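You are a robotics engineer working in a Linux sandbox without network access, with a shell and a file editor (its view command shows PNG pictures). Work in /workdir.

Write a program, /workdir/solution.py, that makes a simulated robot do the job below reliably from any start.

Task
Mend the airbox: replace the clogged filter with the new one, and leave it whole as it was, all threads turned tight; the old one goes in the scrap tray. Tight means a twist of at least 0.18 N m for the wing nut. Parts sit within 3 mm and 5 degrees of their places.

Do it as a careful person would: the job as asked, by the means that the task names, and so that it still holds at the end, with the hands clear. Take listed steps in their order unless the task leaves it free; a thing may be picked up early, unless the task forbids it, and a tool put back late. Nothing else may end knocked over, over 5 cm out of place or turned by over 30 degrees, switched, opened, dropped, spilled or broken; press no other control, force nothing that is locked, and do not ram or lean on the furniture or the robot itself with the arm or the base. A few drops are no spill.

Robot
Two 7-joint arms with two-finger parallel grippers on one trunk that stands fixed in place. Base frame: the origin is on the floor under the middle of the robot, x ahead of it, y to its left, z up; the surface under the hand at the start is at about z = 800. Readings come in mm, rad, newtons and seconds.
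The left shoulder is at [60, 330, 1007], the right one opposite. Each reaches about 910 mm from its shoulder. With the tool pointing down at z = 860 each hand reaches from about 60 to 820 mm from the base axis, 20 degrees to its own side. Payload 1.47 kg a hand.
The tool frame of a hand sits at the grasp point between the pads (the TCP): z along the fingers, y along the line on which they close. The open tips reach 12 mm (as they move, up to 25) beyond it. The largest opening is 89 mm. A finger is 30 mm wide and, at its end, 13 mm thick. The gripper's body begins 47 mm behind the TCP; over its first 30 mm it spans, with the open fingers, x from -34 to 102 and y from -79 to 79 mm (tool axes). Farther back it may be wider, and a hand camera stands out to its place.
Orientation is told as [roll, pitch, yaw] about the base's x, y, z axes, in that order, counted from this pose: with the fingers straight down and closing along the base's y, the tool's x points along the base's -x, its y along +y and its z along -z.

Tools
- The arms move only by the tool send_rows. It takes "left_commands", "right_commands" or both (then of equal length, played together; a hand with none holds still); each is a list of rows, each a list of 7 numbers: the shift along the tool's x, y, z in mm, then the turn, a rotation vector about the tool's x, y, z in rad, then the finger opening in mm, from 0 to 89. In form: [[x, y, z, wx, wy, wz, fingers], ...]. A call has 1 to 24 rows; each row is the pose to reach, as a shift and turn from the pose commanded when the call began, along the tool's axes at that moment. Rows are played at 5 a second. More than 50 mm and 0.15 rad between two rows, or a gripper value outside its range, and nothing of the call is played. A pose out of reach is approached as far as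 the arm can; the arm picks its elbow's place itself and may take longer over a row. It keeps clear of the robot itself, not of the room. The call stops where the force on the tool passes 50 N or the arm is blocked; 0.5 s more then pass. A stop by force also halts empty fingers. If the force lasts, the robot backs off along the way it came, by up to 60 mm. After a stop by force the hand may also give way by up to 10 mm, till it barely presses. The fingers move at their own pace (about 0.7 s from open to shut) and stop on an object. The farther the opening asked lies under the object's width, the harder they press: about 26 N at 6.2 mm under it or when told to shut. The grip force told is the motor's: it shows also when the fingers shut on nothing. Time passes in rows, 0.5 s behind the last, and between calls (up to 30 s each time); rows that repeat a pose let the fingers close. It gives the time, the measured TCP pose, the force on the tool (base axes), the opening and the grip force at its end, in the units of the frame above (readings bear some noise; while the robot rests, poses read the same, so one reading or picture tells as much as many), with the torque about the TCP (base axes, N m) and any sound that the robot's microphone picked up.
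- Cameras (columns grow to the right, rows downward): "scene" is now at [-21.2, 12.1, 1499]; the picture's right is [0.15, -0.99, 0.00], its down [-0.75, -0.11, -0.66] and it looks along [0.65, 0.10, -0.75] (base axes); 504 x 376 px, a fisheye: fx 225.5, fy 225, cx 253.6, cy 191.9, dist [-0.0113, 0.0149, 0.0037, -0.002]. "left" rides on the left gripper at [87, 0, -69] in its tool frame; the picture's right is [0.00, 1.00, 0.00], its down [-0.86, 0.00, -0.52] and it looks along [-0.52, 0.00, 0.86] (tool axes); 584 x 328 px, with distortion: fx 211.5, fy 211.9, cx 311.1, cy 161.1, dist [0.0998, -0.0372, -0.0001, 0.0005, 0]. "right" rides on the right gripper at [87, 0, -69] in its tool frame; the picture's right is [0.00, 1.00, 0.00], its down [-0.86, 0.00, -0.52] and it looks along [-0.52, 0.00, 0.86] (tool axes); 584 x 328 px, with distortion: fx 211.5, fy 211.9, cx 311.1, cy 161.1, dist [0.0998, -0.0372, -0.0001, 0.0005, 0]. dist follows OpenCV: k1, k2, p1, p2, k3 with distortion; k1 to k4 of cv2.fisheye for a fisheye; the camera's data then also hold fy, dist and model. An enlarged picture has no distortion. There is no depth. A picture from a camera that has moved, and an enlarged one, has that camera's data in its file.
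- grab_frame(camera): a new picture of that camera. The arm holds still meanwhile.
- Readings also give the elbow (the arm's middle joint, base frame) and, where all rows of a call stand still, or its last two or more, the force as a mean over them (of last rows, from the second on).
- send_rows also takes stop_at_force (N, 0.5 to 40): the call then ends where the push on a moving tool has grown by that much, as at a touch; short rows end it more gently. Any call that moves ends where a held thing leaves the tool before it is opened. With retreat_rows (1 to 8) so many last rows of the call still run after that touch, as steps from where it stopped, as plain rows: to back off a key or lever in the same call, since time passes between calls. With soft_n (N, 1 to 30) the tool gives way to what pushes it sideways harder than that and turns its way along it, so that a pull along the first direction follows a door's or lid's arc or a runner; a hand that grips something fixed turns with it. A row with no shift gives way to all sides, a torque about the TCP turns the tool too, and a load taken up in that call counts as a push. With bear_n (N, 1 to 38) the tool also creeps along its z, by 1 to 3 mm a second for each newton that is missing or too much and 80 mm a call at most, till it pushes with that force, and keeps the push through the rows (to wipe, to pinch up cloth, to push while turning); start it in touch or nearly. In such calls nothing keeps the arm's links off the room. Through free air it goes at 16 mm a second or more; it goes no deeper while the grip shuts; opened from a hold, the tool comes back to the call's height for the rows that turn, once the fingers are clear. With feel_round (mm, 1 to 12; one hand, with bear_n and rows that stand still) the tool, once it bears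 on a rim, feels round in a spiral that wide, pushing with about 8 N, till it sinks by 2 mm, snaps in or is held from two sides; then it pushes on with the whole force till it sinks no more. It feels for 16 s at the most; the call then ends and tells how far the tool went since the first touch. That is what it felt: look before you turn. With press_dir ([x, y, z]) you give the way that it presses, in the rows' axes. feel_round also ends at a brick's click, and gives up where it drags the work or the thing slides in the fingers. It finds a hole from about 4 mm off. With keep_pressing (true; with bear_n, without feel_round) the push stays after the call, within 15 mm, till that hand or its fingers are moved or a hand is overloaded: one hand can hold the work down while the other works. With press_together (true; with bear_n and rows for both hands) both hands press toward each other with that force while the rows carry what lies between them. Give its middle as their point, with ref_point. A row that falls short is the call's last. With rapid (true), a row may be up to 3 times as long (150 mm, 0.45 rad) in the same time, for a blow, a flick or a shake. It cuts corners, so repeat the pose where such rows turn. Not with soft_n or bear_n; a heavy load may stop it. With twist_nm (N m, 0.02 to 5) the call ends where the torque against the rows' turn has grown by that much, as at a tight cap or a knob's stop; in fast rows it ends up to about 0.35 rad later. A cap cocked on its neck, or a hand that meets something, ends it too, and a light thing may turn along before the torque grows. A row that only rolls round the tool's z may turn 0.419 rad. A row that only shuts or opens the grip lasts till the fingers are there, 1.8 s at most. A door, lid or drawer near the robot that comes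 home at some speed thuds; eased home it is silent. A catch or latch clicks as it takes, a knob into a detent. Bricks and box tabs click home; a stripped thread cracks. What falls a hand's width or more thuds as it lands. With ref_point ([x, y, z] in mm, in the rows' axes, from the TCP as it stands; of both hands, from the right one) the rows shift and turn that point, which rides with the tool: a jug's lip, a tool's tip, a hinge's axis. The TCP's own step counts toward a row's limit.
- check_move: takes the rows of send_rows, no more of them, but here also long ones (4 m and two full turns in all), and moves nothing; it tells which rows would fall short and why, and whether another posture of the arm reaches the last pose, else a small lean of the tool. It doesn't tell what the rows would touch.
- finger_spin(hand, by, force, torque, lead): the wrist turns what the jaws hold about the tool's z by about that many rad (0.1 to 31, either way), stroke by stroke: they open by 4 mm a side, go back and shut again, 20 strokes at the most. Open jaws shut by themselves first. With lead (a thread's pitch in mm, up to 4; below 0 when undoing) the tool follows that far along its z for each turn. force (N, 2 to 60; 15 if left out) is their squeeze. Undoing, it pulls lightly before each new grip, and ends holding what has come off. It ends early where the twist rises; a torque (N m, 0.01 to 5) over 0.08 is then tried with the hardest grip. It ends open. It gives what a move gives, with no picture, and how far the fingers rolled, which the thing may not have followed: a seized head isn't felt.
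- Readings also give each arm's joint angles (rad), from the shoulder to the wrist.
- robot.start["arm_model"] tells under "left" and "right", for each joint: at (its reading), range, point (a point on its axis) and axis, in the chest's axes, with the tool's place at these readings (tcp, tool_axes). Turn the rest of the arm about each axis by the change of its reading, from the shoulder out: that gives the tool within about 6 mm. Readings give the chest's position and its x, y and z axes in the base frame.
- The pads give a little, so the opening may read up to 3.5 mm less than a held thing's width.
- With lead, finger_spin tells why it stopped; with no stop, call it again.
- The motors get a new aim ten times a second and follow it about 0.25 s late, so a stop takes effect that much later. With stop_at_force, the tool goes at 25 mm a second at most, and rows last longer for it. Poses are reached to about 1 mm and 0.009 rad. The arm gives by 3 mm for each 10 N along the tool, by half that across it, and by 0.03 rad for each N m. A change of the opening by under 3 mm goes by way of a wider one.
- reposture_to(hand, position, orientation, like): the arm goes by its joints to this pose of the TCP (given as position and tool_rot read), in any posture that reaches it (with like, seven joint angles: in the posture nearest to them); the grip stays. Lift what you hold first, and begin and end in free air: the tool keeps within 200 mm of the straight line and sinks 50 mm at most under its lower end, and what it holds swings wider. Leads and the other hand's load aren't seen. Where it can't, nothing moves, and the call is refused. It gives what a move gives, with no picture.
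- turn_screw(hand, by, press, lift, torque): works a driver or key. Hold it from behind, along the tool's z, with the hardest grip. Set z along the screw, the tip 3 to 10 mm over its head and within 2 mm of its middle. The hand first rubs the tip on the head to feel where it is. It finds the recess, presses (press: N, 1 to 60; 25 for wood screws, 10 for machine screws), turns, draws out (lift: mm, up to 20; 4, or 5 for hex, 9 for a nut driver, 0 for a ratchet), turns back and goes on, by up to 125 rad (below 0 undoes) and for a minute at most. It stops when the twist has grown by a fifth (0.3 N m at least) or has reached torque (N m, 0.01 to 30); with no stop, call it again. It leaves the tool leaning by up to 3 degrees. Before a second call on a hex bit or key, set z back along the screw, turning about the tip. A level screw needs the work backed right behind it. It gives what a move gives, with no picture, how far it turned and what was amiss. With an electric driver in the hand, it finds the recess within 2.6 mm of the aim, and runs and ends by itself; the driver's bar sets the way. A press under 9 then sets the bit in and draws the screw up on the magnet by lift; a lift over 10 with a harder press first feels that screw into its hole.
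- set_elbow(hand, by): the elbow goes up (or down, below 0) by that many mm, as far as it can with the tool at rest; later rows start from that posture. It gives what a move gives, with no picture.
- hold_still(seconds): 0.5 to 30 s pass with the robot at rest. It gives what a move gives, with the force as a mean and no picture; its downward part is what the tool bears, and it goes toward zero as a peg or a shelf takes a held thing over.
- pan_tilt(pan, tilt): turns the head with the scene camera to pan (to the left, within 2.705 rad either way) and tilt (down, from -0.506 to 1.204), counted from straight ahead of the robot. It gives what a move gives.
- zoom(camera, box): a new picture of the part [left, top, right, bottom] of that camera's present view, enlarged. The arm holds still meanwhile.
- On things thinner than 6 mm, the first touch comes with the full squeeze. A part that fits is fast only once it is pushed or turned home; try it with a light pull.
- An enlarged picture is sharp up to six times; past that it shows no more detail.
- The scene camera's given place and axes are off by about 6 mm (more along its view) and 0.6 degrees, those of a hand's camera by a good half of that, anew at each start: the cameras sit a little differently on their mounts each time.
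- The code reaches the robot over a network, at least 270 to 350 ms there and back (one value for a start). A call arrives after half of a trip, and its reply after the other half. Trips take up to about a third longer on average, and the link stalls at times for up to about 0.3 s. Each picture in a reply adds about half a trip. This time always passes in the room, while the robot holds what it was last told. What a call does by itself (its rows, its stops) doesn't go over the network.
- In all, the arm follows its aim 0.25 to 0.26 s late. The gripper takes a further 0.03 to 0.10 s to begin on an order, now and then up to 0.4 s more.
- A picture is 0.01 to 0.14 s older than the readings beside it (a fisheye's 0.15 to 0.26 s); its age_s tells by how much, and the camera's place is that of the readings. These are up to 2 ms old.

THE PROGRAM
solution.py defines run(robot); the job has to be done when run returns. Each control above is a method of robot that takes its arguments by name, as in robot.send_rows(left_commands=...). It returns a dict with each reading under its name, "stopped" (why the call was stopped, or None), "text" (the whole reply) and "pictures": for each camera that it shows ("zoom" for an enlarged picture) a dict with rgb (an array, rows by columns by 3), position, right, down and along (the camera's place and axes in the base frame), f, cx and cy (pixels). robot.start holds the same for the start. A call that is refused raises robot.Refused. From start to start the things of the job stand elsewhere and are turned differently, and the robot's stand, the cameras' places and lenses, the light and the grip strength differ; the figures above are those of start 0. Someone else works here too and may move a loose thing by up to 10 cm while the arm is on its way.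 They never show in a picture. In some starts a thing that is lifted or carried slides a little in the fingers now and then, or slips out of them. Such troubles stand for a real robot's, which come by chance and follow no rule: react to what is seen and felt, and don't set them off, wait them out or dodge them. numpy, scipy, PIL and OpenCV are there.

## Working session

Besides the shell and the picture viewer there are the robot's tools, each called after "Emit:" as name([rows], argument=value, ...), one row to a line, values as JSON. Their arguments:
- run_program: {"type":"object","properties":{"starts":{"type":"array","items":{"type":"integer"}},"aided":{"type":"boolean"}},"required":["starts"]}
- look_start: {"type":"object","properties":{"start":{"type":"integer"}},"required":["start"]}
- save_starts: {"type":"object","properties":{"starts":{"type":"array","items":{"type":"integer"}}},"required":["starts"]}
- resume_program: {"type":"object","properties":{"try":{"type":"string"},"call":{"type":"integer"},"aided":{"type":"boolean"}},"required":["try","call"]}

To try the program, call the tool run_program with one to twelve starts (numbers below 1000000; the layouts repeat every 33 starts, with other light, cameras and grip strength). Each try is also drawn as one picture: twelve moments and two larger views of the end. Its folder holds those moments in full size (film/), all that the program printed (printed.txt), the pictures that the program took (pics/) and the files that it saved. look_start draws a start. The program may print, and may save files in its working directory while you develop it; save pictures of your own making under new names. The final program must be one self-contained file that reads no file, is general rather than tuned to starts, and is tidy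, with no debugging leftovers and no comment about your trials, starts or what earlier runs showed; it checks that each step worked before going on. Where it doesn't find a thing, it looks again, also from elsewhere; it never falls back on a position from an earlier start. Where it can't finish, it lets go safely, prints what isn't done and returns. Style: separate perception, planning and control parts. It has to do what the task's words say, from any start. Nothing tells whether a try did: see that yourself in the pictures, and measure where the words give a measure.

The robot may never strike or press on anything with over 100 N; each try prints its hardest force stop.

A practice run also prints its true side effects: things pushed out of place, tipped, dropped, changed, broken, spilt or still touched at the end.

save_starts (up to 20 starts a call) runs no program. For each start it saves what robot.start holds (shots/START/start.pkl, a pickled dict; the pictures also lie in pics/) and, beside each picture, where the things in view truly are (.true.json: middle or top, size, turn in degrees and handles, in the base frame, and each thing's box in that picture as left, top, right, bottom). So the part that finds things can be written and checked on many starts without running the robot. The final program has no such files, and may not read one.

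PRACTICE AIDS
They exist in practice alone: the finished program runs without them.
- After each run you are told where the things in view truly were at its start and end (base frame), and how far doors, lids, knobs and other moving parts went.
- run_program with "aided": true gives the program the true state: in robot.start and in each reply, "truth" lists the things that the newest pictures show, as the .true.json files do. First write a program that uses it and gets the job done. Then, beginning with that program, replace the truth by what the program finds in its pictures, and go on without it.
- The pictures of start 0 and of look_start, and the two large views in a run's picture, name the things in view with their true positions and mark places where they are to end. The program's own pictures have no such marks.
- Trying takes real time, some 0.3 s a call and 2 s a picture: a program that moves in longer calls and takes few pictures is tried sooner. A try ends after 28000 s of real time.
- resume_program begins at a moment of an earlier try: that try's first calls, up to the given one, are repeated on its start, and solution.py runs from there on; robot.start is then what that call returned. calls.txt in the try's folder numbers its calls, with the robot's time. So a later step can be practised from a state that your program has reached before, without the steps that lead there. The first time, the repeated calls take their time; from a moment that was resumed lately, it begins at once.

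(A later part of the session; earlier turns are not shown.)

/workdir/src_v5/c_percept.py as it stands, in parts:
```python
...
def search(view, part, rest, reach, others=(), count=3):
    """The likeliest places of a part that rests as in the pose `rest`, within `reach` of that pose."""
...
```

```bash
cd /workdir; cat src/a_geom.py src/b_shapes.py; cat hook.py inject.py ev.sh
```

```text
"""Mend the airbox: nut off, cover off, change the filter, cover on, nut tight.

The parts of this file, in order: geometry, shapes, perception, planning, control.
Lengths are in mm, angles in rad. A pose is a 4 x 4 matrix in the robot's base frame.
"""
import itertools
from contextlib import suppress
from dataclasses import dataclass
from functools import cached_property

import cv2
import numpy as np
from scipy.ndimage import map_coordinates, maximum_filter
from scipy.optimize import least_squares
from scipy.spatial.transform import Rotation

# ================================================================ geometry

UP = np.array([0.0, 0.0, 1.0])
FINGERS_DOWN = np.diag([-1.0, 1.0, -1.0])


def pose(position=(0, 0, 0), rotation=np.eye(3)):
    matrix = np.eye(4)
    matrix[:3, :3], matrix[:3, 3] = rotation, position
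    return matrix


def turn(vector):
    return Rotation.from_rotvec(np.asarray(vector, float)).as_matrix()


def upright(position, yaw=0.0):
    return pose(position, turn(yaw * UP))


def shifted(frame, shift):
    return pose(shift) @ frame


def raised(frame, height):
    return shifted(frame, height * UP)


def at_height(frame, z):
    return raised(frame, z - frame[2, 3])


def inverse(frame):
    return pose(-frame[:3, :3].T @ frame[:3, 3], frame[:3, :3].T)


def carry(frame, points):
    return np.asarray(points, float) @ frame[:3, :3].T + frame[:3, 3]


def turn_between(start, end):
    """The rotation vector from one pose to another, in the first one's axes."""
    return Rotation.from_matrix(start[:3, :3].T @ end[:3, :3]).as_rotvec()


def yaw_of(frame):
    return np.arctan2(frame[1, 0], frame[0, 0])


def tilt_of(frame):
    return np.arccos(np.clip(frame[2, 2], -1, 1))


def apart(first, second):
    """The level distance between two poses."""
    return np.linalg.norm(first[:2, 3] - second[:2, 3])


def wrap(angle, period=2 * np.pi):
    return (angle + period / 2) % period - period / 2


def nearest_turn(frame, like):
    """Of a pose and the same one turned by half a turn about its z, the one nearer to another pose."""
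    return frame if frame[:3, 0] @ like[:3, 0] >= 0 else frame @ upright((0, 0, 0), np.pi)


def heading(angle):
    return np.stack([np.cos(angle), np.sin(angle), np.zeros_like(angle)], -1)


def unit(vectors):
    return vectors / (np.linalg.norm(vectors, axis=-1, keepdims=True) + 1e-9)


# ================================================================ shapes

class Solid:
    """An outline in the x-z plane, turned about z or, with a half width, drawn out along y."""

    CELL = 0.25

    def __init__(self, outline, half_width=None, colour=None, frame=np.eye(4), step=3.0):
        self.outline = np.array(outline, float)
        self.half_width, self.colour, self.frame, self.step = half_width, colour, frame, step
        self.corner = self.outline.min(0) - 1
        cells = np.round((self.outline - self.corner) / self.CELL).astype(np.int32)
        self.section = cv2.fillPoly(np.zeros(cells.max(0)[::-1] + 5, np.uint8), [cells], 1)
        self.sides = list(zip(self.outline, np.roll(self.outline, -1, 0)))

    def moved(self, frame):
        return Solid(self.outline, self.half_width, self.colour, frame @ self.frame, self.step)

    def holds(self, points):
        x, y, z = np.moveaxis(carry(inverse(self.frame), points), -1, 0)
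        across = np.hypot(x, y) if self.half_width is None else x
        column = np.clip((across - self.corner[0]) / self.CELL + 0.5, 0, self.section.shape[1] - 1)
        row = np.clip((z - self.corner[1]) / self.CELL + 0.5, 0, self.section.shape[0] - 1)
        inside = self.section[row.astype(int), column.astype(int)] > 0
        return inside if self.half_width is None else inside & (abs(y) < self.half_width)

    def _line(self, start, end):
        start, end = np.array(start), np.array(end)
        count = int(np.linalg.norm(end - start) / self.step)
        share = (np.arange(count)[:, None] + 0.5) / max(count, 1)
        return start + share * (end - start), np.tile(unit(end - start), (count, 1))

    def _ring(self, radius, z):
        angles = np.linspace(0, 2 * np.pi, max(12, int(2 * np.pi * radius / self.step)), endpoint=False)
        return radius * heading(angles) + z * UP, heading(angles + np.pi / 2)

    @cached_property
    def _creases(self):
        lines, w = [], self.half_width
        for (x0, z0), (x1, z1) in self.sides:
            if w is not None:
                lines += [self._line((x0, y, z0), (x1, y, z1)) for y in (-w, w)]
                lines.append(self._line((x0, -w, z0), (x0, w, z0)))
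            elif x0 > 0:
                lines.append(self._ring(x0, z0))
        return lines

    def edges(self, eye):
        """Points and directions of the creases, and of the contour as seen from the eye."""
        eye = carry(inverse(self.frame), eye)
        lines, distance = list(self._creases), np.hypot(*eye[:2])
        for (x0, z0), (x1, z1) in self.sides:
            if self.half_width is None and x0 == x1 and z1 > z0 and distance > x0:
                angles = np.arctan2(eye[1], eye[0]) + np.arccos(x0 / distance) * np.array([-1, 1])
                lines += [self._line(side + z0 * UP, side + z1 * UP) for side in x0 * heading(angles)]
        points, directions = map(np.concatenate, zip(*lines))
        return carry(self.frame, points), directions @ self.frame[:3, :3].T

    @cached_property
    def skin(self):
        """Points spread evenly over the faces."""
        points = []
        for (x0, z0), (x1, z1) in self.sides:
            for x, _, z in self._line((x0, 0, z0), (x1, 0, z1))[0][1::2]:
                if self.half_width is not None:
                    points.append(self._line((x, -self.half_width, z), (x, self.half_width, z))[0][1::2])
                elif x > 0:
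                    points.append(self._ring(x, z)[0][::2])
        return carry(self.frame, np.concatenate(points + [np.zeros((0, 3))]))


def block(x, y, z, frame=np.eye(4), **options):
    """A box between two bounds along each axis."""
    outline = [(x[0], z[0]), (x[1], z[0]), (x[1], z[1]), (x[0], z[1])]
    return Solid(outline, (y[1] - y[0]) / 2, frame=frame @ pose((0, np.mean(y), 0)), **options)


def tube(radius, bore, low, high, **options):
    return Solid([(bore, low), (radius, low), (radius, high), (bore, high)], **options)


@dataclass(eq=False)
class Part:
    """A thing of the job. Its frame lies in the middle of its foot, with z up."""
    name: str
    solids: list
    radius: float
    height: float
    period: float = 0.0         # the turn about z after which it looks the same; 0 when round

    def holds(self, points):
        inside = np.zeros(points.shape[:-1], bool)
        near = (np.hypot(points[..., 0], points[..., 1]) < self.radius + 2) & (points[..., 2] < self.height + 1)
        inside[near] = np.any([solid.holds(points[near]) for solid in self.solids], 0)
        return inside

    def edges(self, eye):
        return map(np.concatenate, zip(*[solid.edges(eye) for solid in self.solids]))

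    @cached_property
    def cloud(self):
        return np.concatenate([next(self.edges(UP))] + [solid.skin for solid in self.solids])

    def middle(self, frame):
        return carry(frame, self.height / 2 * UP)

    def bottom(self, frame):
        return carry(frame, self.cloud)[:, 2].min()

    def skins(self):
        """(colour's name, points of that colour)"""
        return [(name, np.concatenate([solid.skin for solid in self.solids if solid.colour == name]))
                for name in sorted({solid.colour for solid in self.solids} - {None})]


def filter_solids(ends, pleats):
    return [tube(28, 15, 0, 4.2, colour=ends), tube(28, 15, 53.8, 58, colour=ends),
            tube(27.5, 16, 4.2, 53.8, colour=pleats)]


def assembly(name, *pieces):
    """One part made of (part, height of its foot) on a common axis; the first one gives its width."""
    solids = [solid.moved(pose(z * UP)) for part, z in pieces for solid in part.solids]
    return Part(name, solids, pieces[0][0].radius, max(part.height + z for part, z in pieces),
                max(part.period for part, _ in pieces))


HALF_TURN = upright((0, 0, 0), np.pi)
WING = Solid([(7, 1.6), (13.9, 2.9), (18.3, 10.7), (18.3, 18), (12.2, 18), (7, 9.3)], 1.5, step=1.2)
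HUB = Solid([(3.9, 0), (7.5, 0), (7.5, 8.5), (7.1, 9), (3.9, 9)], colour="grey", step=1.2)
NUT = Part("wing nut", [HUB, WING, WING.moved(HALF_TURN)], 19, 18, np.pi)
COVER = Part("cover", [Solid([(38.8, 0), (41.8, 0), (41.8, 56.4), (38.4, 60.9), (18.3, 60.9), (18.3, 75.8), (17.1, 77),
                              (3.9, 77), (3.9, 57.2), (38.8, 57.2)], colour="pale")], 42, 77)
NEW_FILTER = Part("new filter", filter_solids("red", "yellow"), 28, 58)
OLD_FILTER = Part("clogged filter", filter_solids("brown", None), 28, 58)
STUD = Part("stud", [Solid([(0, 40), (2.9, 40), (2.9, 120.3), (1.9, 121.6), (0, 121.6)], step=1.2)], 3, 122)
BASE = Part("airbox", [block((-62, 62), (-50, 50), (0, 8), colour="red", step=4),
                       Solid([(0, 18), (46.2, 18), (46.2, 36.5), (43.5, 36.5), (43.5, 30), (0, 30)], step=4)],
            80, 37, np.pi)
TRAY = Part("scrap tray", [block((-68.5, 68.5), (-59, 59), (0, 4), colour="yellow", step=8)]
            + [block(x, y, (0, 29.5), frame, colour="yellow", step=8) for frame in (np.eye(4), HALF_TURN)
               for x, y in (((69, 75), (-60, 60)), ((-70, 70), (59.5, 65.5)))], 99, 30, np.pi)

FILTER_SEAT, COVER_SEAT, NUT_SEAT = 30.0, 31.0, 108.0       # heights of their feet above the bench
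NUT_LOOSE = 114.0                                           # where the nut rests on the thread's start
SEATS = {OLD_FILTER: FILTER_SEAT, NEW_FILTER: FILTER_SEAT, COVER: COVER_SEAT, NUT: NUT_LOOSE}
TRAY_FLOOR = 4.0
OPEN_BOX = assembly("airbox", (BASE, 0), (STUD, 0))
CLOSED_BOX = assembly("airbox", (BASE, 0), (STUD, 0), (COVER, COVER_SEAT))
BOX_FITTINGS = Part("inlet, bolts and room round the stud",
                    [block((-10, 10), (-72, 72), (0, 32)), tube(9, 0, 0, 122, step=1.2)]
                    + [tube(8, 0, 8, 15, frame=pose((x, y, 0))) for x in (-50, 50) for y in (-38, 38)], 80, 122)


# The ways in which a fallen part may lie on a level face: (tilt, turn about its own axis).
TUMBLES = {NUT: [(np.pi / 2, np.pi / 2 + roll) for roll in (-0.3, 0, 0.3)] + [(2.16, np.pi / 2), (np.pi, 0)],
           COVER: [(np.pi / 2, 0), (2.48, 0), (np.pi, 0)], NEW_FILTER: [(np.pi / 2, 0)], OLD_FILTER: [(np.pi / 2, 0)],
           TRAY: []}


def resting(part, point, tilt=0.0, roll=0.0):
    """The pose of a part that leans toward +x, with its middle over a point and its lowest point at that height."""
    rotation = turn((0, tilt, 0)) @ turn(roll * UP)
    return pose(point - (part.height / 2 * rotation[0, 2], 0, (part.cloud @ rotation[2]).min()), rotation)


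def finger_tip(opening):
    """How far the finger tips reach beyond the TCP: they swing on links."""
    return np.sqrt(55 ** 2 - (opening / 2 - 9) ** 2) - 30


def fingers(opening):
    """What of the gripper hides things from its camera, in the tool's frame."""
    tip, side = finger_tip(opening), opening / 2
    pieces = (((-16, 16), (side, side + 9), (tip - 45, tip + 1)), ((-17, 17), (side + 3, side + 24), (-60, tip - 14)))
    return Part("fingers", [block(*piece, frame) for piece in pieces for frame in (np.eye(4), HALF_TURN)], 75, 26)



# ---------------- development hook (never in the final file)
import pickle as _pk, time as _tm, traceback as _tb
np.set_printoptions(precision=2,suppress=True,linewidth=220)
_S=dict(t=0,truth={},n=0,call=0,depth=0,tt={},ev=[],f=open('log.txt','w'))
_NAMES={'wing nut':'wing nut','cover':'grey airbox cover','new filter':'new filter','clogged filter':'clogged filter','scrap tray':'scrap tray'}
def _ps(T): return 'None' if T is None else '[%.1f %.1f %.1f y%.0f t%.1f]'%(*T[:3,3],np.degrees(yaw_of(T)),np.degrees(tilt_of(T)))
def _tr(part):
    t=_S['truth'].get(_NAMES.get(part.name))
    return '' if t is None else 'TRUE[%d %d %d y%d t%d]@%d'%(*t['centre'][:2],t['foot_top_z'][0],t['yaw'],t['tilt'],_S['tt'][t['name']])
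def _log(*a): print('%3d %5.1f'%(_S['call'],_S['t']),' '*_S['depth'],*a,flush=True,file=_S['f'])
class _Proxy:
    def __init__(s,r): s._r=r; s.start=r.start; s.Refused=r.Refused
    def __getattr__(s,n):
        f=getattr(s._r,n)
        def g(**k):
            try: r=f(**k)
            except s.Refused as e: _log('REFUSED',n,e); raise
            _S['call']+=1; _S['t']=r.get('time_s',_S['t'])
            for t in r.get('truth',[]):
                if 'centre' in t:
                    o=_S['truth'].get(t['name']); m=_S.get('m'); h=m and m.arm and m.arm.hold
                    if o and t['name'] in _NAMES.values() and not(h and _NAMES[h.part.name]==t['name']) and np.linalg.norm(np.subtract(o['centre'],t['centre']))>6: _log('JUMP',t['name'],o['centre'],'->',t['centre'],'tilt',t['tilt'])
                    _S['truth'][t['name']]=t; _S['tt'][t['name']]=_S['call']
            x=[l for l in r['text'].split('\n') if any(w in l for w in('out of reach','sound','heard','thud','click','crack'))]
            st=r.get('stopped')
            if st and ('changed by as much' in st or 'torque grew' in st): st=None
            if st or x: _log('!',n,(st or '')[:150],x or '')
            return r
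        return g
def _wrap(cls,name,after=None,before=None):
    f=getattr(cls,name); static=isinstance(cls.__dict__[name],staticmethod)
    def g(*a,**k):
        if before: before(*a,**k)
        _S['depth']+=1
        try: r=f(*a,**k)
        except Trouble as e:
            if not getattr(e,'told',0): e.told=1; _log('EXC',name,type(e).__name__,e)
            raise
        finally: _S['depth']-=1
        if after: after(r,*a,**k)
        return r
    setattr(cls,name,staticmethod(g) if static else g)
def _save(v,arm,*a,**k):
    _S['n']+=1; _S['view']=v
    _pk.dump(dict(picture={**v.picture,'rgb':cv2.imencode('.png',v.picture['rgb'])[1]},frame=v.frame,tool=arm.aim,measured=arm.measured,opening=arm.opening,truth=dict(_S['truth']),things=[(p.name,f) for p,f in _S['m'].bench.places.items()],box=_S['m'].bench.box,hold=arm.hold and (arm.hold.part.name,arm.hold.tool)),open('v%03d.pkl'%_S['call'],'wb'))
_wrap(Arm,'close_up',_save); _wrap(Arm,'overview',_save)
_wrap(Lookout,'measure',lambda r,s,arm,p,g,**k:_log('measure',p.name,_ps(r),'%.2f'%(likeness(_S['view'],p,g if r is None else r,s.bench.things(p)+([(arm.hold.part,arm.hold.part_at(arm.aim))] if arm.hold else []))[0]),'guess',_ps(g),_tr(p)))
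_wrap(Lookout,'in_hand',lambda r,arm:_log('in_hand',r.part.name,'d',inverse(r.tool)[:3,3]-inverse(arm.hold.tool)[:3,3],'rot',np.degrees(Rotation.from_matrix(r.tool[:3,:3].T@arm.hold.tool[:3,:3]).as_rotvec()),_ps(r.part_at(arm.aim)),'%.2f'%likeness(_S['view'],r.part,r.part_at(arm.aim))[0],'open',arm.opening,_tr(r.part)))
_wrap(Lookout,'find_all',lambda r,s,a:_log('found',_ps(s.bench.box),[(p.name,_ps(f)) for p,f in s.bench.places.items()]))
_cal=calibrate
def calibrate(mount,tools,seen,box,bench):
    m,b=_cal(mount,tools,seen,box,bench)
    _S['cal']=(inverse(mount)@m,[carry(t@m@s,95*UP)-carry(b,95*UP) for t,s in zip(tools,seen)])
    return m,b
_wrap(Mechanic,'survey',lambda r,s:_log('survey',s.arm.side,_ps(s.bench.box),_tr(COVER),'mount',_S['cal'][0][:3,3],'n',len(_S['cal'][1]),'res %.1f'%np.std(_S['cal'][1]),'edges',[(round(np.degrees(np.arctan2(o[1],o[0]))),int(d)) for o,d in s.bench.edges]))
_wrap(Mechanic,'find',lambda r,s,p:_log('find',p.name,_ps(s.bench.places[p]),_tr(p)))
_wrap(Mechanic,'take',lambda r,s,p,pl:_log('TOOK',p.name,'g%d tilt %.0f wind %.1f stretch %.2f'%([g is s.arm.hold.grip for g in GRIPS[p]].index(True),180-np.degrees(tilt_of(s.arm.hold.tool)),s.arm.reach.wind(s.arm.aim),s.arm.reach.stretch(s.arm.aim)),'open',s.arm.opening,'F',s.arm.force,'q',s.arm.joints))
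_wrap(Mechanic,'release',lambda r,s:_log('PUT',_S['p'].name,_ps(s.bench.places[_S['p']]),_tr(_S['p'])),lambda s:_S.update(p=s.arm.hold.part))
_wrap(Mechanic,'put'); _wrap(Mechanic,'move'); _wrap(Mechanic,'work_with',lambda r,s,a:_log('ARM',a.side)); _wrap(Mechanic,'turn_nut'); _wrap(Mechanic,'see_nut'); _wrap(Mechanic,'bring'); _wrap(Mechanic,'travel')
_wrap(Mechanic,'lower',lambda r,s,t,**k:r and _log('touch z %.1f of %.1f'%(s.arm.measured[2,3],t[2,3]),'F',s.arm.force,_tr(s.arm.hold.part) if s.arm.hold else ''))
_wrap(Mechanic,'stroke',lambda r,s,a,**k:_log('stroke %.2f z %.1f'%(a,s.arm.aim[2,3]),r,'open',s.arm.opening,'F',s.arm.force,'T',s.arm.torque[2],_tr(NUT)))
_wrap(Mechanic,'nut_is_free',lambda r,s:_log('free',r))
_wrap(Mechanic,'pull_tight',lambda r,s:_log('tight',r,s.arm.torque,s.arm.force,_tr(NUT)))
_init=Mechanic.__init__
def _i(s,robot): _S['m']=s; _init(s,robot)
Mechanic.__init__=_i
_run=run
def run(robot):
    _S['rng']=np.random.default_rng(int(robot.start['pictures']['scene']['rgb'].sum()))
    if '_inject' in globals(): _inject()
    t=_tm.process_time(); _run(_Proxy(robot)); _log('END cpu %.0f'%(_tm.process_time()-t),[_tr(p) for p in(NUT,COVER,NEW_FILTER,OLD_FILTER,TRAY)])

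_pin=pin_down
def pin_down(views,part,guess,others):
    r=_pin(views,part,guess,others); _log('pin',part.name,_ps(r.frame),'%.2f'%r.score,'guess',_ps(guess),_tr(part)); return r

def _inject():
    send=Arm.send; rng=_S['rng']
    def dropping(s,rows,**o):
        if s.hold and not o and len(rows)>=4 and _S.get('p_drop',0)>rng.random():
            k=int(rng.integers(1,len(rows))); h=s.hold
            at=h.part_at(s.aim@pose(rows[k][:3],turn(rows[k][3:6])))
            rows=[list(r) for r in rows[:k+3]]
            for r in rows[k:]: r[6]=h.grip.width+14
            send(s,rows); s.hold=None; send(s,[[0,0,0,0,0,0,0 if h.part is NUT and 0 else h.grip.width+14]]*2); s.hold=h; s.opening=0
            b=_S['m'].bench.box; t=_S['truth'].get(_NAMES[h.part.name])
            _log('INJECT',h.part.name,'at r %.0f z %.0f'%(apart(at,b),at[2,3]-800),'-> r %.0f moved %.0f'%(np.linalg.norm(t['centre'][:2]-b[:2,3]),np.linalg.norm(t['centre'][:2]-at[:2,3])),_tr(h.part))
            return False
        return send(s,rows,**o)
    Arm.send=dropping
def _run(robot):
    m=Mechanic(robot)
    try:
        m.get_ready(); _S['p_drop']=0.4; m.remove_nut(); m.park(COVER); m.scrap(OLD_FILTER)
        for i in range(3):
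            m.refit(NEW_FILTER); m.refit(COVER)
            try: m.seat(NUT)
            except OutOfReach: m.park(COVER); m.refit(COVER); m.seat(NUT)
            _log('ROUND',i)
            if _S['call']>520 or i==2: break
            m.free_nut(); m.park(COVER); m.park(NEW_FILTER)
    except Trouble as e: print('Stopped',e); _log('STOPPED',e)
    _S['p_drop']=0; m.let_go()
# notable events of a run number
for d in $(ls -d runs/$1_start* | sort -V); do echo "== $d nutmiss $(grep -c 'touch z 94[3-9]' $d/log.txt) $(grep -h 'tight True' $d/log.txt | awk '{print $1,$7,$8}') $(grep survey $d/log.txt | sed -E 's/.*survey (l|r).* (n [0-9].*)/\1 \2/')"; grep -E "JUMP|EXC|REFUSED|None|  ! |INJECT${2:+|$2}" $d/log.txt | sed -E 's/ q \[.*//; s/ +/ /g; s/; the commanded pose is now the measured one//' | cut -c1-170 | head -${3:-14}; done
```

```bash
cd /workdir; sed -n 150,353p src/c_percept.py
```

```text
def likeness(view, part, frame, others=(), **options):
    edges, colours = match(view, part, frame, others, **options)
    return np.maximum(edges, 0) * ramp(colours, -0.6, 0.6)


def refine(views, part, frame, slack, others=(), reach=3.0):
    """Moves a pose till the part's edges lie on those of the pictures.

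    slack tells how far the pose may be off: along x, y, z (mm) and about them (rad).
    reach (mm) is how far from an expected edge a real one is sought at first.
    """
    slack = np.maximum(np.asarray(slack, float), 1e-6)
    pivot = part.middle(frame)
    change = np.zeros(6)

    def moved():
        return pose(pivot + change[:3], turn(change[3:])) @ shifted(frame, -pivot)

    for width in np.geomspace(reach, 0.25, 6):
        before = moved()
        outlines = [visible_edges(view, part, before, others) for view in views]
        for _ in range(5):
            since = moved() @ inverse(before)
            normal_matrix, right_side = np.diag(slack ** -2.0), -change / slack ** 2
            for view, (points, directions, seen) in zip(views, outlines):
                points, directions = carry(since, points[seen]), directions[seen] @ since[:3, :3].T
                pixels, normals = view.project(points), edge_normals(view, points, directions)
                miss, weight = nearest_edges(view, pixels, normals, max(width * view.pixels_per_mm(pivot), 1.0))
                slope = np.stack([np.sum((view.project(points + axis) - pixels) * normals, 1) for axis in np.eye(3)], 1)
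                slope = np.hstack([slope, np.cross(points - pivot - change[:3], slope)])
                normal_matrix += slope.T @ (slope * weight[:, None])
                right_side += slope.T @ (weight * miss)
            change += np.linalg.solve(normal_matrix, right_side)
    return moved()


def nearest_edges(view, pixels, normals, spread):
    """How far along each normal the picture has an edge, in pixels, and the weight that this deserves."""
    offsets = np.linspace(-2.5, 2.5, 2 * int(2.5 * spread) + 5) * spread
    probes = pixels[:, None] + normals[:, None] * offsets[:, None]
    field = map_coordinates(view.edge_field(), [probes[..., 1], probes[..., 0]], order=1)
    support = np.maximum((field * doubled(normals)[:, None]).real, 0) ** 2 * np.exp(-0.5 * (offsets / spread) ** 2)
    weight = support.max(1, initial=0) * view.contains(pixels, spread) / (5 * spread) ** 2
    return support @ offsets / (support.sum(1) + 1e-6), weight


@dataclass
class Sighting:
    frame: np.ndarray
    score: float


def has_colour(view, part, centre, reach):
    """Whether the part's colours show near a place, as much as a part there would give."""
    steps = np.arange(-reach, reach + 1, 4.0)
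    pixels = view.project(centre + np.stack(np.meshgrid(steps, steps, [-part.height / 2, part.height / 2]), -1))
    return all(np.sum(sample(view.colour(name), pixels) > 0) * 16 > 0.15 * part.radius ** 2 for name, _ in part.skins())


def search(view, part, rest, reach, others=(), count=3):
    """The likeliest places of a part that rests as in the pose `rest`, within `reach` of that pose."""
    middle = part.middle(rest)
    step = max(part.radius / 9, min(1.2 / view.pixels_per_mm(middle), 6.0))
    period = 2 * np.pi if np.sin(tilt_of(rest)) > 0.1 else part.period
    swing = part.radius if part.period else part.height * np.sin(tilt_of(rest)) * 0.6
    yaws = np.linspace(0, period, 1 + int(period * swing / (1.6 * step)), endpoint=False)
    tiles = int(np.ceil(7 * reach / np.linalg.norm(view.eye - middle)))
    half = reach / tiles
    steps = np.linspace(-half, half, 2 * int(half / step) + 3)
    shifts = np.stack(np.meshgrid(steps, steps, [0]), -1).reshape(-1, 3)
    found = []
    for x, y in itertools.product(np.linspace(half - reach, reach - half, tiles), repeat=2):
        centre = middle + (x, y, 0)
        if not has_colour(view, part, centre, half + part.radius):
            continue
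        for yaw in yaws:
            frame = upright(centre, yaw) @ shifted(rest, -middle)
            scores = likeness(view, part, frame, shifts=shifts, blur=0.5 * step * view.pixels_per_mm(centre), most=150)
            found.append(Sighting(shifted(frame, shifts[scores.argmax()]), scores.max()))
    best = []
    for sighting in sorted(found, key=lambda sighting: -sighting.score):
        if len(best) < count and all(apart(sighting.frame, other.frame) > part.radius / 2 for other in best):
            best.append(sighting)
    for sighting in best:
        sighting.frame = refine([view], part, sighting.frame, (9, 9, 3, 0, 0, 0.2 * bool(period)), others, step)
        sighting.score = likeness(view, part, sighting.frame, others)[0]
    return sorted(best, key=lambda sighting: -sighting.score)


def search_fallen(view, part, near, reach, box, others):
    """The likeliest poses of a part that may lie in any way, on the bench or caught on the airbox."""
    rests = [(resting(part, near, *way), reach) for way in TUMBLES[part]]
    if part is NUT:
        ways = itertools.product([(0, 0), *TUMBLES[NUT]], [(8, 70), (COVER_SEAT + 61, 40), (NUT_SEAT, 16)])
    else:
        leanings = [(tilt, 0) for tilt in (0, 0.25, 0.55, 0.85, 1.15, 1.5)]
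        ways = itertools.product(leanings, [(4, 90), (30, 60), (58, 40)])
    if part is not TRAY and np.linalg.norm(near - box[:3, 3]) < reach + 60:
        rests += [(resting(part, carry(box, height * UP), *way), width) for way, (height, width) in ways]
    found = [sighting for rest, width in rests for sighting in search(view, part, rest, width, others, count=1)]
    best = sorted(found, key=lambda sighting: -sighting.score)[:8]
    for sighting in best:
        for _ in range(2):
            sighting.frame = refine([view], part, sighting.frame, free_slack(part), others, reach=part.radius / 8)
        sighting.score = likeness(view, part, sighting.frame, others)[0]
    return sorted(best, key=lambda sighting: -sighting.score)


def pin_down(views, part, guess, others):
    """The pose that suits close views best: the guess, or the part lying at that spot in another way."""
    floor = np.array([*part.middle(guess)[:2], part.bottom(guess)])
    ways = [(0, 0)] + TUMBLES[part] * (part is NUT)
    starts = [guess] + [sighting.frame for way, view in itertools.product(ways, views)
                        for sighting in search(view, part, resting(part, floor, *way), 14, others, count=1)]
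    frames = [refine(views, part, start, free_slack(part), others) for start in starts]
    return max((Sighting(frame, np.mean([likeness(view, part, frame, others) for view in views]))
                for frame in frames), key=lambda sighting: sighting.score)


def free_slack(part):
    """How far a roughly known pose may be off. The tray can only stand flat on the bench."""
    return (9, 9, 0.5, 0, 0, 0.2) if part is TRAY else (9, 9, 9, 0.2, 0.2, 0.2)


def agreed(sightings, tolerance=45.0):
    """Of sightings from several cameras, the one that the others back best; its score is their sum."""
    backed = [Sighting(one.frame, one.score + sum(other.score for other in sightings
                                                  if apart(one.frame, other.frame) < tolerance))
              for one in sightings]
    return max(backed, key=lambda sighting: sighting.score, default=None)


def search_in_hand(view, part, held):
    """The pose of a held part in the tool's frame. It may have slid along the pads, or swung between them."""
    pad = np.array([0, 0, 18.0])
    shifts = np.stack(np.meshgrid(np.arange(-12, 12.1), [0], np.arange(-6, 24.1)), -1).reshape(-1, 3)
    blur = 0.5 * view.pixels_per_mm(pad)
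    spins = np.arange(-0.3, 0.31, 0.15) if part.period else [0]
    starts = []
    for swing, spin in itertools.product(np.arange(-0.5, 0.51, 0.1), spins):
        frame = pose(pad, turn((0, swing, 0))) @ shifted(held, -pad) @ upright((0, 0, 0), spin)
        scores = likeness(view, part, frame, shifts=shifts, blur=blur, most=150)
        starts.append(Sighting(shifted(frame, shifts[scores.argmax()]), scores.max()))
    slack = np.array([0.8, 0.5, 0.8, 0.01, 0.1, 0.2 * bool(part.period)])
    frames = [(held, 0.0), (refine([view], part, held, slack, reach=1.5), 0.05)]
    frames += [(refine([view], part, start.frame, slack * (2, 1, 4, 1, 1.5, 1), reach=1.5), 0.13)
               for start in sorted(starts, key=lambda start: -start.score)[:3]]
    return max((Sighting(frame, likeness(view, part, frame)[0] - doubt) for frame, doubt in frames),
               key=lambda one: one.score)


def bench_edges(views, centre):
    """Long straight edges in the bench's plane, as (outward direction, distance from the centre).

    The bench ends somewhere, so the clearest line always counts.
    """
    angles, distances = np.radians(np.arange(0, 360, 1.5)), np.arange(85, 400, 3.0)
    outward, along = heading(angles), heading(angles + np.pi / 2)[:, None, None]
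    points = centre + outward[:, None, None] * distances[:, None, None] + along * np.arange(-195, 200, 10.0)[:, None]
    support = shown = 0
    for view in views:
        pixels = view.project(points)
        normals = unit((view.project(points + along) - pixels)[..., ::-1] * [1, -1])
        response = (sample(view.edge_field(1.0), pixels) * doubled(normals)).real.sum(-1)
        support = support + maximum_filter(response, (1, 3))
        shown = shown + view.contains(pixels).sum(-1)
    strength = support / (shown + points.shape[2])
    best_near = maximum_filter(strength, (13, 7), mode=("wrap", "nearest"))
    peaks = (strength > 0.7 * strength.max()) & (strength == best_near)
    return [(outward[row], distances[column]) for row, column in zip(*np.nonzero(peaks))]


def clutter(views, point, radius):
    """How busy the bench looks round a point, from 0 to 1, in the view that shows it calmest."""
    disc = point + (np.linspace(0.2, 1, 5)[:, None, None] * radius * heading(np.arange(0, 6.2, 0.3))).reshape(-1, 3)
    levels = [abs(sample(view.edge_field(1.0), view.project(disc))).mean()
              for view in views if view.contains(view.project(disc)).all()]
    return min(levels, default=1.0)


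def calibrate(mount, tools, seen, box, bench):
    """The camera's true mount and the airbox's true pose.

    tools are the tool's poses from which the airbox was seen, and seen its poses in the camera's frame.
    """
    def unpack(values):
        return mount @ pose(values[:3], turn(values[3:6])), upright(box[:3, 3] + values[6:9], yaw_of(box) + values[9])

    def misses(values):
        camera, airbox = unpack(values)
        terms = [values[:3] / 4, values[3:6] / 0.007, [(airbox[2, 3] - bench) / 0.4]]
        for tool, relative in zip(tools, seen):
            estimate = tool @ camera @ relative
            terms.append((carry(estimate, 95 * UP) - carry(airbox, 95 * UP)) / 0.7)
            terms.append(turn_between(airbox, estimate) / 0.007)
        return np.concatenate(terms)

    rough = least_squares(misses, np.zeros(10), x_scale="jac", loss="soft_l1")
    fit = least_squares(misses, rough.x, x_scale="jac", loss="cauchy", f_scale=2.5)
    return unpack(fit.x)
```

```bash
cd /workdir; tail -25 runs/040_start7/log.txt | cut -c1-200; for s in 13 18 22; do echo == $s; grep -E "pin wing|find wing|TOOK wing|EXC|INJECT|survey" runs/040_start$s/log.txt | tail -16 | cut -c1-190; done; cat ed.py; cat mess2.py
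```

```text
117 265.6     touch z 827.4 of 818.8 F [ 0.5  0.1 -0.3] TRUE[498 602 800 y32 t0]@117
119 268.3     PUT wing nut [497.5 602.5 800.0 y-148 t0.0] TRUE[498 602 800 y32 t0]@119
121 269.3   measure wing nut [498.2 602.6 800.0 y-149 t0.1] 0.75 guess [497.5 602.5 800.0 y-148 t0.0] TRUE[498 602 800 y32 t0]@121
125 285.5     measure cover [469.9 450.0 831.3 y-0 t0.0] 0.67 guess [470.6 449.9 831.0 y0 t0.0] TRUE[470 450 831 y-90 t0]@125
129 291.4     measure cover [471.0 449.8 831.3 y-0 t0.0] 0.62 guess [469.9 450.0 831.3 y-0 t0.0] TRUE[470 450 831 y-90 t0]@129
130 294.4    TOOK cover g0 tilt 0 wind 0.2 stretch 0.59 open 36.7 F [0.1 0.4 0.2] q [-0.007, -0.087, -0.274, 2.281, -0.03, 0.946, 0.265]
133 300.4     in_hand cover d [0.49 0.05 0.13] rot [ 0.04 -0.09 -0.  ] [613.9 367.6 889.9 y-0 t0.1] 0.64 open 36.7 TRUE[615 368 889 y-90 t0]@133
136 309.6     touch z 888.0 of 879.3 F [ 0.4 -0.3 -0.6] TRUE[613 367 800 y-90 t0]@136
138 312.2     PUT cover [613.5 367.4 800.0 y-0 t0.0] TRUE[613 367 800 y-90 t0]@138
140 313.3   measure cover [614.3 367.4 800.6 y-0 t0.1] 0.69 guess [613.5 367.4 800.0 y-0 t0.0] TRUE[613 367 800 y-90 t0]@140
144 324.8     measure clogged filter [470.4 451.3 830.1 y-0 t0.0] 0.73 guess [470.6 449.9 830.0 y0 t0.0] TRUE[470 450 830 y-90 t0]@144
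148 330.8     measure clogged filter [471.0 450.5 830.3 y-0 t0.0] 0.67 guess [470.4 451.3 830.1 y-0 t0.0] TRUE[470 450 830 y-90 t0]@148
149 333.9    TOOK clogged filter g0 tilt 0 wind 1.0 stretch 0.58 open 55.5 F [-0.2 -0.3  0.5] q [0.003, -0.033, -0.291, 2.33, -0.01, 0.84, 1.03]
151 339.1     ! send_rows  ['heard: thud']
152 340.4     JUMP clogged filter [534.0, 359.0, 828.0] -> [544.0, 360.0, 828.0] tilt 90
152 340.4     INJECT clogged filter at r 53 z 104 -> r 116 moved 88 TRUE[544 360 789 y-174 t90]@152
152 340.4     EXC put Astray the clogged filter slipped out of the fingers
161 382.1    pin clogged filter [501.7 407.3 852.3 y-0 t4.8] 0.08 guess [513.2 402.7 882.2 y134 t83.3] TRUE[544 360 789 y-174 t90]@161
167 393.4    pin clogged filter [470.8 348.4 818.3 y83 t56.1] 0.08 guess [469.2 345.6 825.1 y82 t60.4] TRUE[544 360 789 y-174 t90]@167
176 438.2    pin clogged filter [528.9 488.4 800.1 y0 t2.2] 0.03 guess [491.4 512.5 818.3 y-31 t33.7] TRUE[544 360 789 y-174 t90]@176
186 489.0    pin clogged filter [545.9 331.1 826.3 y-69 t90.3] 0.62 guess [551.9 331.7 825.6 y-80 t91.5] TRUE[544 360 789 y-174 t90]@186
186 489.0   find clogged filter [545.9 331.1 828.3 y-69 t90.3] TRUE[544 360 789 y-174 t90]@186
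186 489.0    EXC move OutOfReach no way to take the clogged filter
186 489.0  STOPPED no way to take the clogged filter
188 500.7  END cpu 279 ['TRUE[498 602 800 y32 t0]@188', 'TRUE[614 367 800 y-90 t0]@188', 'TRUE[583 507 800 y106 t0]@188', 'TRUE[544 360 789 y-174 t90]@188', 'TRUE[450 257 800 y-110 t0]@188']
== 13
954 3278.4    pin wing nut [625.0 159.2 812.7 y-1 t125.4] 0.20 guess [613.7 155.0 826.5 y-147 t178.4] TRUE[612 -57 -4 y-67 t90]@954
960 3300.7    pin wing nut [572.1 106.5 896.9 y59 t92.9] 0.11 guess [568.6 107.4 899.6 y58 t90.5] TRUE[612 -57 -4 y-67 t90]@960
969 3357.9    pin wing nut [1041.2 41.6 810.4 y19 t123.9] 0.12 guess [1060.7 20.0 818.0 y-11 t177.7] TRUE[612 -57 -4 y-67 t90]@969
975 3379.1    pin wing nut [1071.0 -2.1 812.0 y-112 t128.5] 0.10 guess [1062.1 13.6 800.0 y140 t0.0] TRUE[612 -57 -4 y-67 t90]@975
984 3435.7    pin wing nut [1009.7 161.5 807.9 y-120 t123.1] 0.15 guess [1009.0 175.5 806.9 y119 t85.2] TRUE[612 -57 -4 y-67 t90]@984
990 3457.2    pin wing nut [1009.8 164.8 809.9 y-111 t119.8] 0.16 guess [1010.2 166.2 811.3 y-114 t123.7] TRUE[612 -57 -4 y-67 t90]@990
999 3512.4    pin wing nut [963.1 -131.5 801.8 y-37 t95.3] 0.20 guess [941.5 -121.8 805.5 y-6 t82.6] TRUE[612 -57 -4 y-67 t90]@999
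1005 3529.3    pin wing nut [979.2 -180.6 809.9 y120 t84.6] 0.16 guess [987.1 -194.6 808.7 y161 t96.8] TRUE[612 -57 -4 y-67 t90]@1005
1017 3597.6    pin wing nut [855.9 -303.2 820.3 y-44 t178.0] 0.15 guess [847.4 -310.7 800.1 y78 t0.0] TRUE[612 -57 -4 y-67 t90]@1017
1023 3636.8    pin wing nut [860.1 -294.0 809.7 y162 t0.6] 0.17 guess [847.4 -310.7 800.1 y78 t0.0] TRUE[612 -57 -4 y-67 t90]@1023
1029 3655.6    pin wing nut [838.5 -319.3 805.0 y94 t88.7] 0.23 guess [848.5 -311.8 808.0 y-78 t95.9] TRUE[612 -57 -4 y-67 t90]@1029
1038 3715.3    pin wing nut [665.9 -340.2 804.7 y139 t86.4] 0.23 guess [681.2 -343.0 807.5 y174 t92.1] TRUE[612 -57 -4 y-67 t90]@1038
1044 3732.6    pin wing nut [601.6 -272.0 796.0 y120 t0.8] 0.29 guess [602.8 -271.7 800.0 y140 t0.0] TRUE[612 -57 -4 y-67 t90]@1044
1056 3823.3    pin wing nut [370.4 29.5 810.8 y41 t126.2] 0.16 guess [371.2 13.5 807.0 y79 t90.0] TRUE[612 -57 -4 y-67 t90]@1056
1062 3852.1    pin wing nut [386.3 -174.4 816.0 y-45 t174.2] 0.24 guess [372.0 -175.8 807.5 y151 t89.7] TRUE[612 -57 -4 y-67 t90]@1062
1062 3852.1    EXC find Trouble can't find the wing nut
== 18
337 1265.4    pin wing nut [552.8 83.3 800.3 y40 t1.1] 0.37 guess [549.8 82.0 813.0 y95 t124.9] TRUE[870 445 -4 y23 t90]@337
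346 1317.9    pin wing nut [788.0 -104.8 803.4 y60 t85.0] 0.17 guess [795.3 -107.1 807.5 y55 t88.6] TRUE[870 445 -4 y23 t90]@346
352 1340.1    pin wing nut [821.9 -120.2 808.4 y-124 t92.7] 0.15 guess [795.1 -107.1 807.5 y54 t89.1] TRUE[870 445 -4 y23 t90]@352
361 1394.9    pin wing nut [606.3 29.6 800.1 y2 t1.6] 0.33 guess [607.8 30.4 800.0 y0 t0.0] TRUE[870 445 -4 y23 t90]@361
370 1448.5    pin wing nut [837.6 504.5 815.9 y-143 t177.6] 0.24 guess [843.2 503.3 800.0 y63 t0.0] TRUE[870 445 -4 y23 t90]@370
379 1502.1    pin wing nut [1012.3 160.9 807.9 y-114 t94.5] 0.12 guess [1014.4 164.4 808.1 y-111 t91.8] TRUE[870 445 -4 y23 t90]@379
385 1522.5    pin wing nut [1013.8 135.6 808.6 y-111 t122.3] 0.12 guess [1006.6 156.7 806.7 y53 t87.5] TRUE[870 445 -4 y23 t90]@385
397 1610.1    pin wing nut [940.5 -136.0 812.8 y-134 t122.9] 0.22 guess [943.1 -127.2 799.9 y153 t0.0] TRUE[870 445 -4 y23 t90]@397
406 1664.5    pin wing nut [379.9 -167.5 813.7 y-45 t174.6] 0.25 guess [380.3 -173.0 817.9 y-56 t177.8] TRUE[870 445 -4 y23 t90]@406
412 1683.5    pin wing nut [373.6 -161.7 814.6 y-45 t176.3] 0.25 guess [379.5 -178.6 810.4 y-109 t124.1] TRUE[870 445 -4 y23 t90]@412
421 1717.2    pin wing nut [856.2 -294.6 797.5 y160 t2.8] 0.15 guess [848.4 -309.6 800.0 y78 t0.0] TRUE[870 445 -4 y23 t90]@421
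427 1755.9    pin wing nut [843.6 -301.7 806.4 y134 t91.4] 0.16 guess [848.4 -309.6 800.0 y78 t0.0] TRUE[870 445 -4 y23 t90]@427
433 1774.1    pin wing nut [890.9 -295.0 810.3 y160 t120.8] 0.16 guess [882.8 -269.2 818.1 y-34 t178.1] TRUE[870 445 -4 y23 t90]@433
445 1873.8    pin wing nut [667.8 -341.5 800.6 y141 t94.9] 0.25 guess [669.2 -338.0 807.8 y143 t94.3] TRUE[870 445 -4 y23 t90]@445
451 1893.8    pin wing nut [666.9 -339.7 800.4 y139 t94.0] 0.27 guess [667.3 -336.3 807.3 y140 t93.6] TRUE[870 445 -4 y23 t90]@451
451 1893.8    EXC find Trouble can't find the wing nut
== 22
600 2123.6    pin wing nut [952.5 -47.9 810.2 y15 t93.4] 0.22 guess [941.6 -63.6 807.1 y-0 t90.2] TRUE[251 165 -5 y-41 t122]@600
609 2183.9    pin wing nut [476.5 -262.9 799.2 y53 t2.6] 0.05 guess [483.7 -265.6 808.0 y-113 t95.4] TRUE[251 165 -5 y-41 t122]@609
615 2205.2    pin wing nut [360.8 -180.2 791.1 y45 t5.1] 0.22 guess [366.5 -169.8 805.9 y-94 t83.2] TRUE[251 165 -5 y-41 t122]@615
624 2259.9    pin wing nut [589.2 -467.7 798.0 y128 t6.5] 0.21 guess [586.4 -454.8 806.2 y48 t85.1] TRUE[251 165 -5 y-41 t122]@624
630 2280.3    pin wing nut [589.7 -468.3 799.3 y117 t9.7] 0.27 guess [589.8 -451.6 806.6 y31 t90.2] TRUE[251 165 -5 y-41 t122]@630
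639 2333.6    pin wing nut [795.5 235.9 805.7 y-138 t88.0] 0.25 guess [793.7 241.5 799.9 y43 t0.0] TRUE[251 165 -5 y-41 t122]@639
648 2387.0    pin wing nut [742.2 -519.8 810.7 y-54 t90.9] 0.15 guess [744.9 -513.1 808.8 y52 t94.7] TRUE[251 165 -5 y-41 t122]@648
654 2406.1    pin wing nut [726.8 -530.1 808.3 y135 t88.4] 0.14 guess [744.9 -513.2 808.7 y50 t94.5] TRUE[251 165 -5 y-41 t122]@654
663 2462.2    pin wing nut [841.9 156.2 806.4 y-110 t90.3] 0.04 guess [855.6 158.3 806.6 y-125 t86.8] TRUE[251 165 -5 y-41 t122]@663
669 2482.5    pin wing nut [831.0 164.9 807.4 y41 t90.5] 0.05 guess [855.1 157.2 807.2 y-123 t87.5] TRUE[251 165 -5 y-41 t122]@669
678 2536.6    pin wing nut [956.4 -388.7 808.4 y-61 t93.8] 0.24 guess [925.2 -401.8 806.6 y129 t85.5] TRUE[251 165 -5 y-41 t122]@678
684 2555.3    pin wing nut [938.1 -359.9 807.7 y12 t86.3] 0.17 guess [923.6 -367.1 805.8 y55 t83.1] TRUE[251 165 -5 y-41 t122]@684
693 2603.8    pin wing nut [948.2 -226.2 797.8 y73 t2.2] 0.14 guess [951.5 -213.5 809.1 y-113 t117.2] TRUE[251 165 -5 y-41 t122]@693
702 2659.8    pin wing nut [1012.2 -353.6 808.0 y168 t92.7] 0.16 guess [1021.0 -345.5 799.8 y139 t0.0] TRUE[251 165 -5 y-41 t122]@702
708 2685.8    pin wing nut [1056.8 -139.0 810.7 y-110 t120.4] 0.16 guess [1050.9 -147.6 816.6 y-130 t174.3] TRUE[251 165 -5 y-41 t122]@708
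708 2685.8    EXC find Trouble can't find the wing nut
def sub(f,a,b):
    s=open(f).read(); assert s.count(a)==1,(f,s.count(a),a); open(f,'w').write(s.replace(a,b))
def between(f,a,b,new):
    s=open(f).read(); assert s.count(a)==1,(f,s.count(a),a); i=s.index(a); j=s.index(b,i) if b else len(s); open(f,'w').write(s[:i]+new+s[j:])
G,S,P,L,C=['src/'+n for n in('a_geom.py','b_shapes.py','c_percept.py','d_plan.py','e_control.py')]

def _run(robot):
    m=Mechanic(robot); rng=_S['rng']; b=m.bench; t0=_tm.process_time()
    find=Mechanic.find
    def limited(s,p):
        if _S['call']>400 or _tm.process_time()-t0>700: raise Trouble('harness limit')
        find(s,p)
    Mechanic.find=limited
    def mess(part,tilt):
        sky=m.planner.skyline(without=part); pl=[]
        while len(pl)<10:
            pt=b.box[:3,3]+rng.uniform(100,175)*heading(rng.uniform(0,7))
            if b.rim(pt)>90+part.radius and sky.headroom(pt+UP+part.cloud*(1.15,1.15,0),10)>0: pl.append(Place(upright(pt,rng.uniform(0,7)),40*len(pl),30,tilt))
        goals=lambda p,q,f:pl
        if not m.planner.plan_grasp(part,goals): _log('MESS none',part.name); return
        try:
            m.take(part,goals); m.put(goals)
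        except Astray: pass
        m.withdraw(); _log('MESS',part.name,_tr(part)); m.find(part)
    try:
        m.get_ready(); m.turn_nut(m.unscrew); b.places[NUT]=m.see_nut(); m.park(NUT)
        mess(NUT,1.1); m.park(NUT); _log('FREED',_tr(NUT))
        mess(NUT,1.1); m.seat(NUT); _log('SEATED',_tr(NUT)); m.park(NUT)
        for g in GRIPS[NUT][:3]: g.cost+=500
        m.seat(NUT); _log('SEATED',_tr(NUT))
    except Trouble as e: print('Stopped',e); _log('STOPPED',e)
    m.let_go()
```

```bash
cd /workdir; for s in 13 18 22 27; do echo == $s; grep -E "find (wing|cover)|TOOK|EXC|INJECT|survey" runs/040_start$s/log.txt | sed -E 's/ q \[.*//; s/ +/ /g' | tail -9 | cut -c1-150; done; echo; echo ALL accepted finds vs truth; python3 - <<'E'
import re,glob,numpy as np
rows=[]
for f in sorted(glob.glob('/workdir/runs/0*_start*/log.txt')):
    n=int(f.split('/')[-2][:3])
    if n<20: continue
    for l in open(f):
        m=re.search(r'pin wing nut \[(\S+) (\S+) (\S+) y(\S+) t(\S+)\] (\S+) guess .*TRUE\[(\S+) (\S+) (\S+) y(\S+) t(\S+)\]',l)
        if m:
            v=list(map(float,m.groups()))
            d=np.hypot(v[0]-v[6],v[1]-v[7])
            rows.append((v[5],d,v[2],v[4],v[8],f.split('/')[-2],l.split()[0]))
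true=sorted(r for r in rows if r[1]<16 and r[4]>700)
false=sorted((r for r in rows if r[1]>25),reverse=True)
print(len(true),len(false))
print('lowest true',[(r[0],int(r[3]),r[5]) for r in true[:25]])
print('highest false',[(r[0],int(r[1]),int(r[2]),int(r[3]),r[5],r[6]) for r in false[:25]])
E
```

```text
== 13
745 2259.3 INJECT wing nut at r 79 z 108 -> r 151 moved 190 TRUE[622 -59 -7 y-81 t60]@745
745 2259.3 EXC put Astray the wing nut slipped out of the fingers
775 2402.4 find wing nut [623.4 154.5 818.2 y-150 t178.8] TRUE[612 -57 -4 y-67 t90]@775
775 2402.4 EXC move OutOfReach no way to take the wing nut
784 2444.5 TOOK cover g0 tilt 10 wind -0.1 stretch 0.92 open 36.8 F [0.4 0.7 0.4]
802 2493.0 EXC take Astray the wing nut isn't where it was
817 2557.3 find wing nut [677.4 100.0 818.5 y-172 t178.6] TRUE[612 -57 -4 y-67 t90]@817
821 2584.9 EXC take Astray the wing nut isn't where it was
1062 3852.1 EXC find Trouble can't find the wing nut
== 18
169 526.9 EXC move OutOfReach no way to take the wing nut
178 570.0 TOOK cover g0 tilt 0 wind -0.1 stretch 0.85 open 36.7 F [ 0.6 -0.1 1.4]
181 576.5 INJECT cover at r 40 z 139 -> r 18 moved 22 TRUE[619 74 822 y-147 t37]@181
181 576.5 EXC put Astray the cover slipped out of the fingers
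190 616.2 find cover [613.5 97.1 855.9 y-74 t37.4] TRUE[619 74 822 y-147 t37]@190
199 638.0 TOOK cover g0 tilt 30 wind -0.9 stretch 0.93 open 36.5 F [0.1 0.5 0.3]
218 679.9 TOOK clogged filter g0 tilt 0 wind 1.2 stretch 0.84 open 55.8 F [ 0. -0.7 1.5]
234 726.2 EXC take Astray the wing nut isn't where it was
451 1893.8 EXC find Trouble can't find the wing nut
== 22
257 609.6 EXC put Astray the new filter slipped out of the fingers
275 639.1 TOOK cover g0 tilt 10 wind 0.0 stretch 0.89 open 36.5 F [-0.1 0.8 -0.9]
296 680.7 TOOK wing nut g0 tilt 0 wind -2.6 stretch 0.74 open 14.9 F [0.5 0.1 0.3]
317 723.2 TOOK wing nut g0 tilt 10 wind 0.4 stretch 0.85 open 14.8 F [-0.9 0.2 1.2]
320 730.0 INJECT wing nut at r 37 z 134 -> r 466 moved 441 TRUE[263 175 -4 y-40 t52]@320
320 730.0 EXC put Astray the wing nut slipped out of the fingers
438 1334.0 find wing nut [613.6 -72.0 891.8 y73 t119.8] TRUE[251 165 -5 y-41 t122]@438
449 1380.5 EXC take Astray the fingers didn't close on the wing nut
708 2685.8 EXC find Trouble can't find the wing nut
== 27
219 476.7 TOOK wing nut g0 tilt 0 wind 0.4 stretch 0.52 open 15.1 F [ 0.8 -0.5 0.7]
239 512.9 TOOK wing nut g0 tilt 0 wind 0.5 stretch 0.45 open 14.9 F [-1.4 0.8 0.8]
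242 520.9 INJECT wing nut at r 119 z 90 -> r 102 moved 17 TRUE[449 415 800 y21 t0]@242
242 520.9 EXC put Astray the wing nut slipped out of the fingers
251 536.9 find wing nut [449.4 415.0 800.1 y21 t0.0] TRUE[449 415 800 y21 t0]@251
260 568.5 TOOK cover g0 tilt 0 wind 0.5 stretch 0.43 open 36.5 F [ 0.6 -0.1 0.8]
263 575.8 INJECT cover at r 102 z 90 -> r 927 moved 867 TRUE[512 -566 -14 y164 t90]@263
263 575.8 EXC put Astray the cover slipped out of the fingers
519 1421.4 EXC find Trouble can't find the cover

ALL accepted finds vs truth
114 289
lowest true [(0.22, 88, '025_start16'), (0.23, 95, '025_start16'), (0.25, 1, '033_start6'), (0.29, 85, '025_start16'), (0.31, 0, '033_start6'), (0.31, 0, '033_start6'), (0.31, 168, '026_start36'), (0.31, 0, '033_start6'), (0.32, 0, '026_start36'), (0.33, 166, '026_start36'), (0.33, 176, '034_start127'), (0.33, 85, '025_start16'), (0.38, 1, '033_start6'), (0.38, 0, '033_start6'), (0.41, 0, '028_start102'), (0.42, 90, '028_start103'), (0.45, 2, '025_start23'), (0.45, 87, '027_start20'), (0.46, 2, '025_start12'), (0.46, 1, '032_start121'), (0.46, 111, '025_start0'), (0.46, 91, '028_start103'), (0.47, 1, '025_start32'), (0.49, 3, '028_start103'), (0.49, 0, '033_start6')]
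highest false [(0.59, 381, 808, 178, '040_start18', '169'), (0.54, 211, 808, 178, '040_start13', '775'), (0.43, 272, 900, 90, '028_start102', '347'), (0.42, 170, 808, 178, '040_start13', '817'), (0.4, 433, 891, 119, '040_start22', '438'), (0.4, 381, 800, 2, '040_start18', '289'), (0.4, 273, 807, 179, '033_start4', '264'), (0.39, 206, 799, 2, '028_start102', '457'), (0.38, 273, 799, 2, '033_start4', '258'), (0.38, 272, 900, 88, '028_start102', '487'), (0.38, 246, 799, 2, '033_start4', '280'), (0.37, 717, 809, 90, '033_start4', '439'), (0.37, 481, 800, 1, '040_start18', '337'), (0.37, 245, 799, 1, '033_start4', '274'), (0.37, 169, 798, 2, '040_start13', '830'), (0.37, 159, 809, 177, '034_start132', '395'), (0.37, 87, 798, 3, '040_start13', '662'), (0.36, 269, 904, 111, '028_start102', '481'), (0.35, 503, 810, 122, '040_start22', '495'), (0.35, 426, 801, 3, '040_start22', '366'), (0.35, 368, 800, 0, '033_start21', '264'), (0.35, 175, 816, 174, '034_start132', '174'), (0.34, 525, 810, 124, '040_start22', '464'), (0.34, 381, 810, 179, '040_start18', '301'), (0.34, 38, 903, 111, '025_start16', '308')]
```

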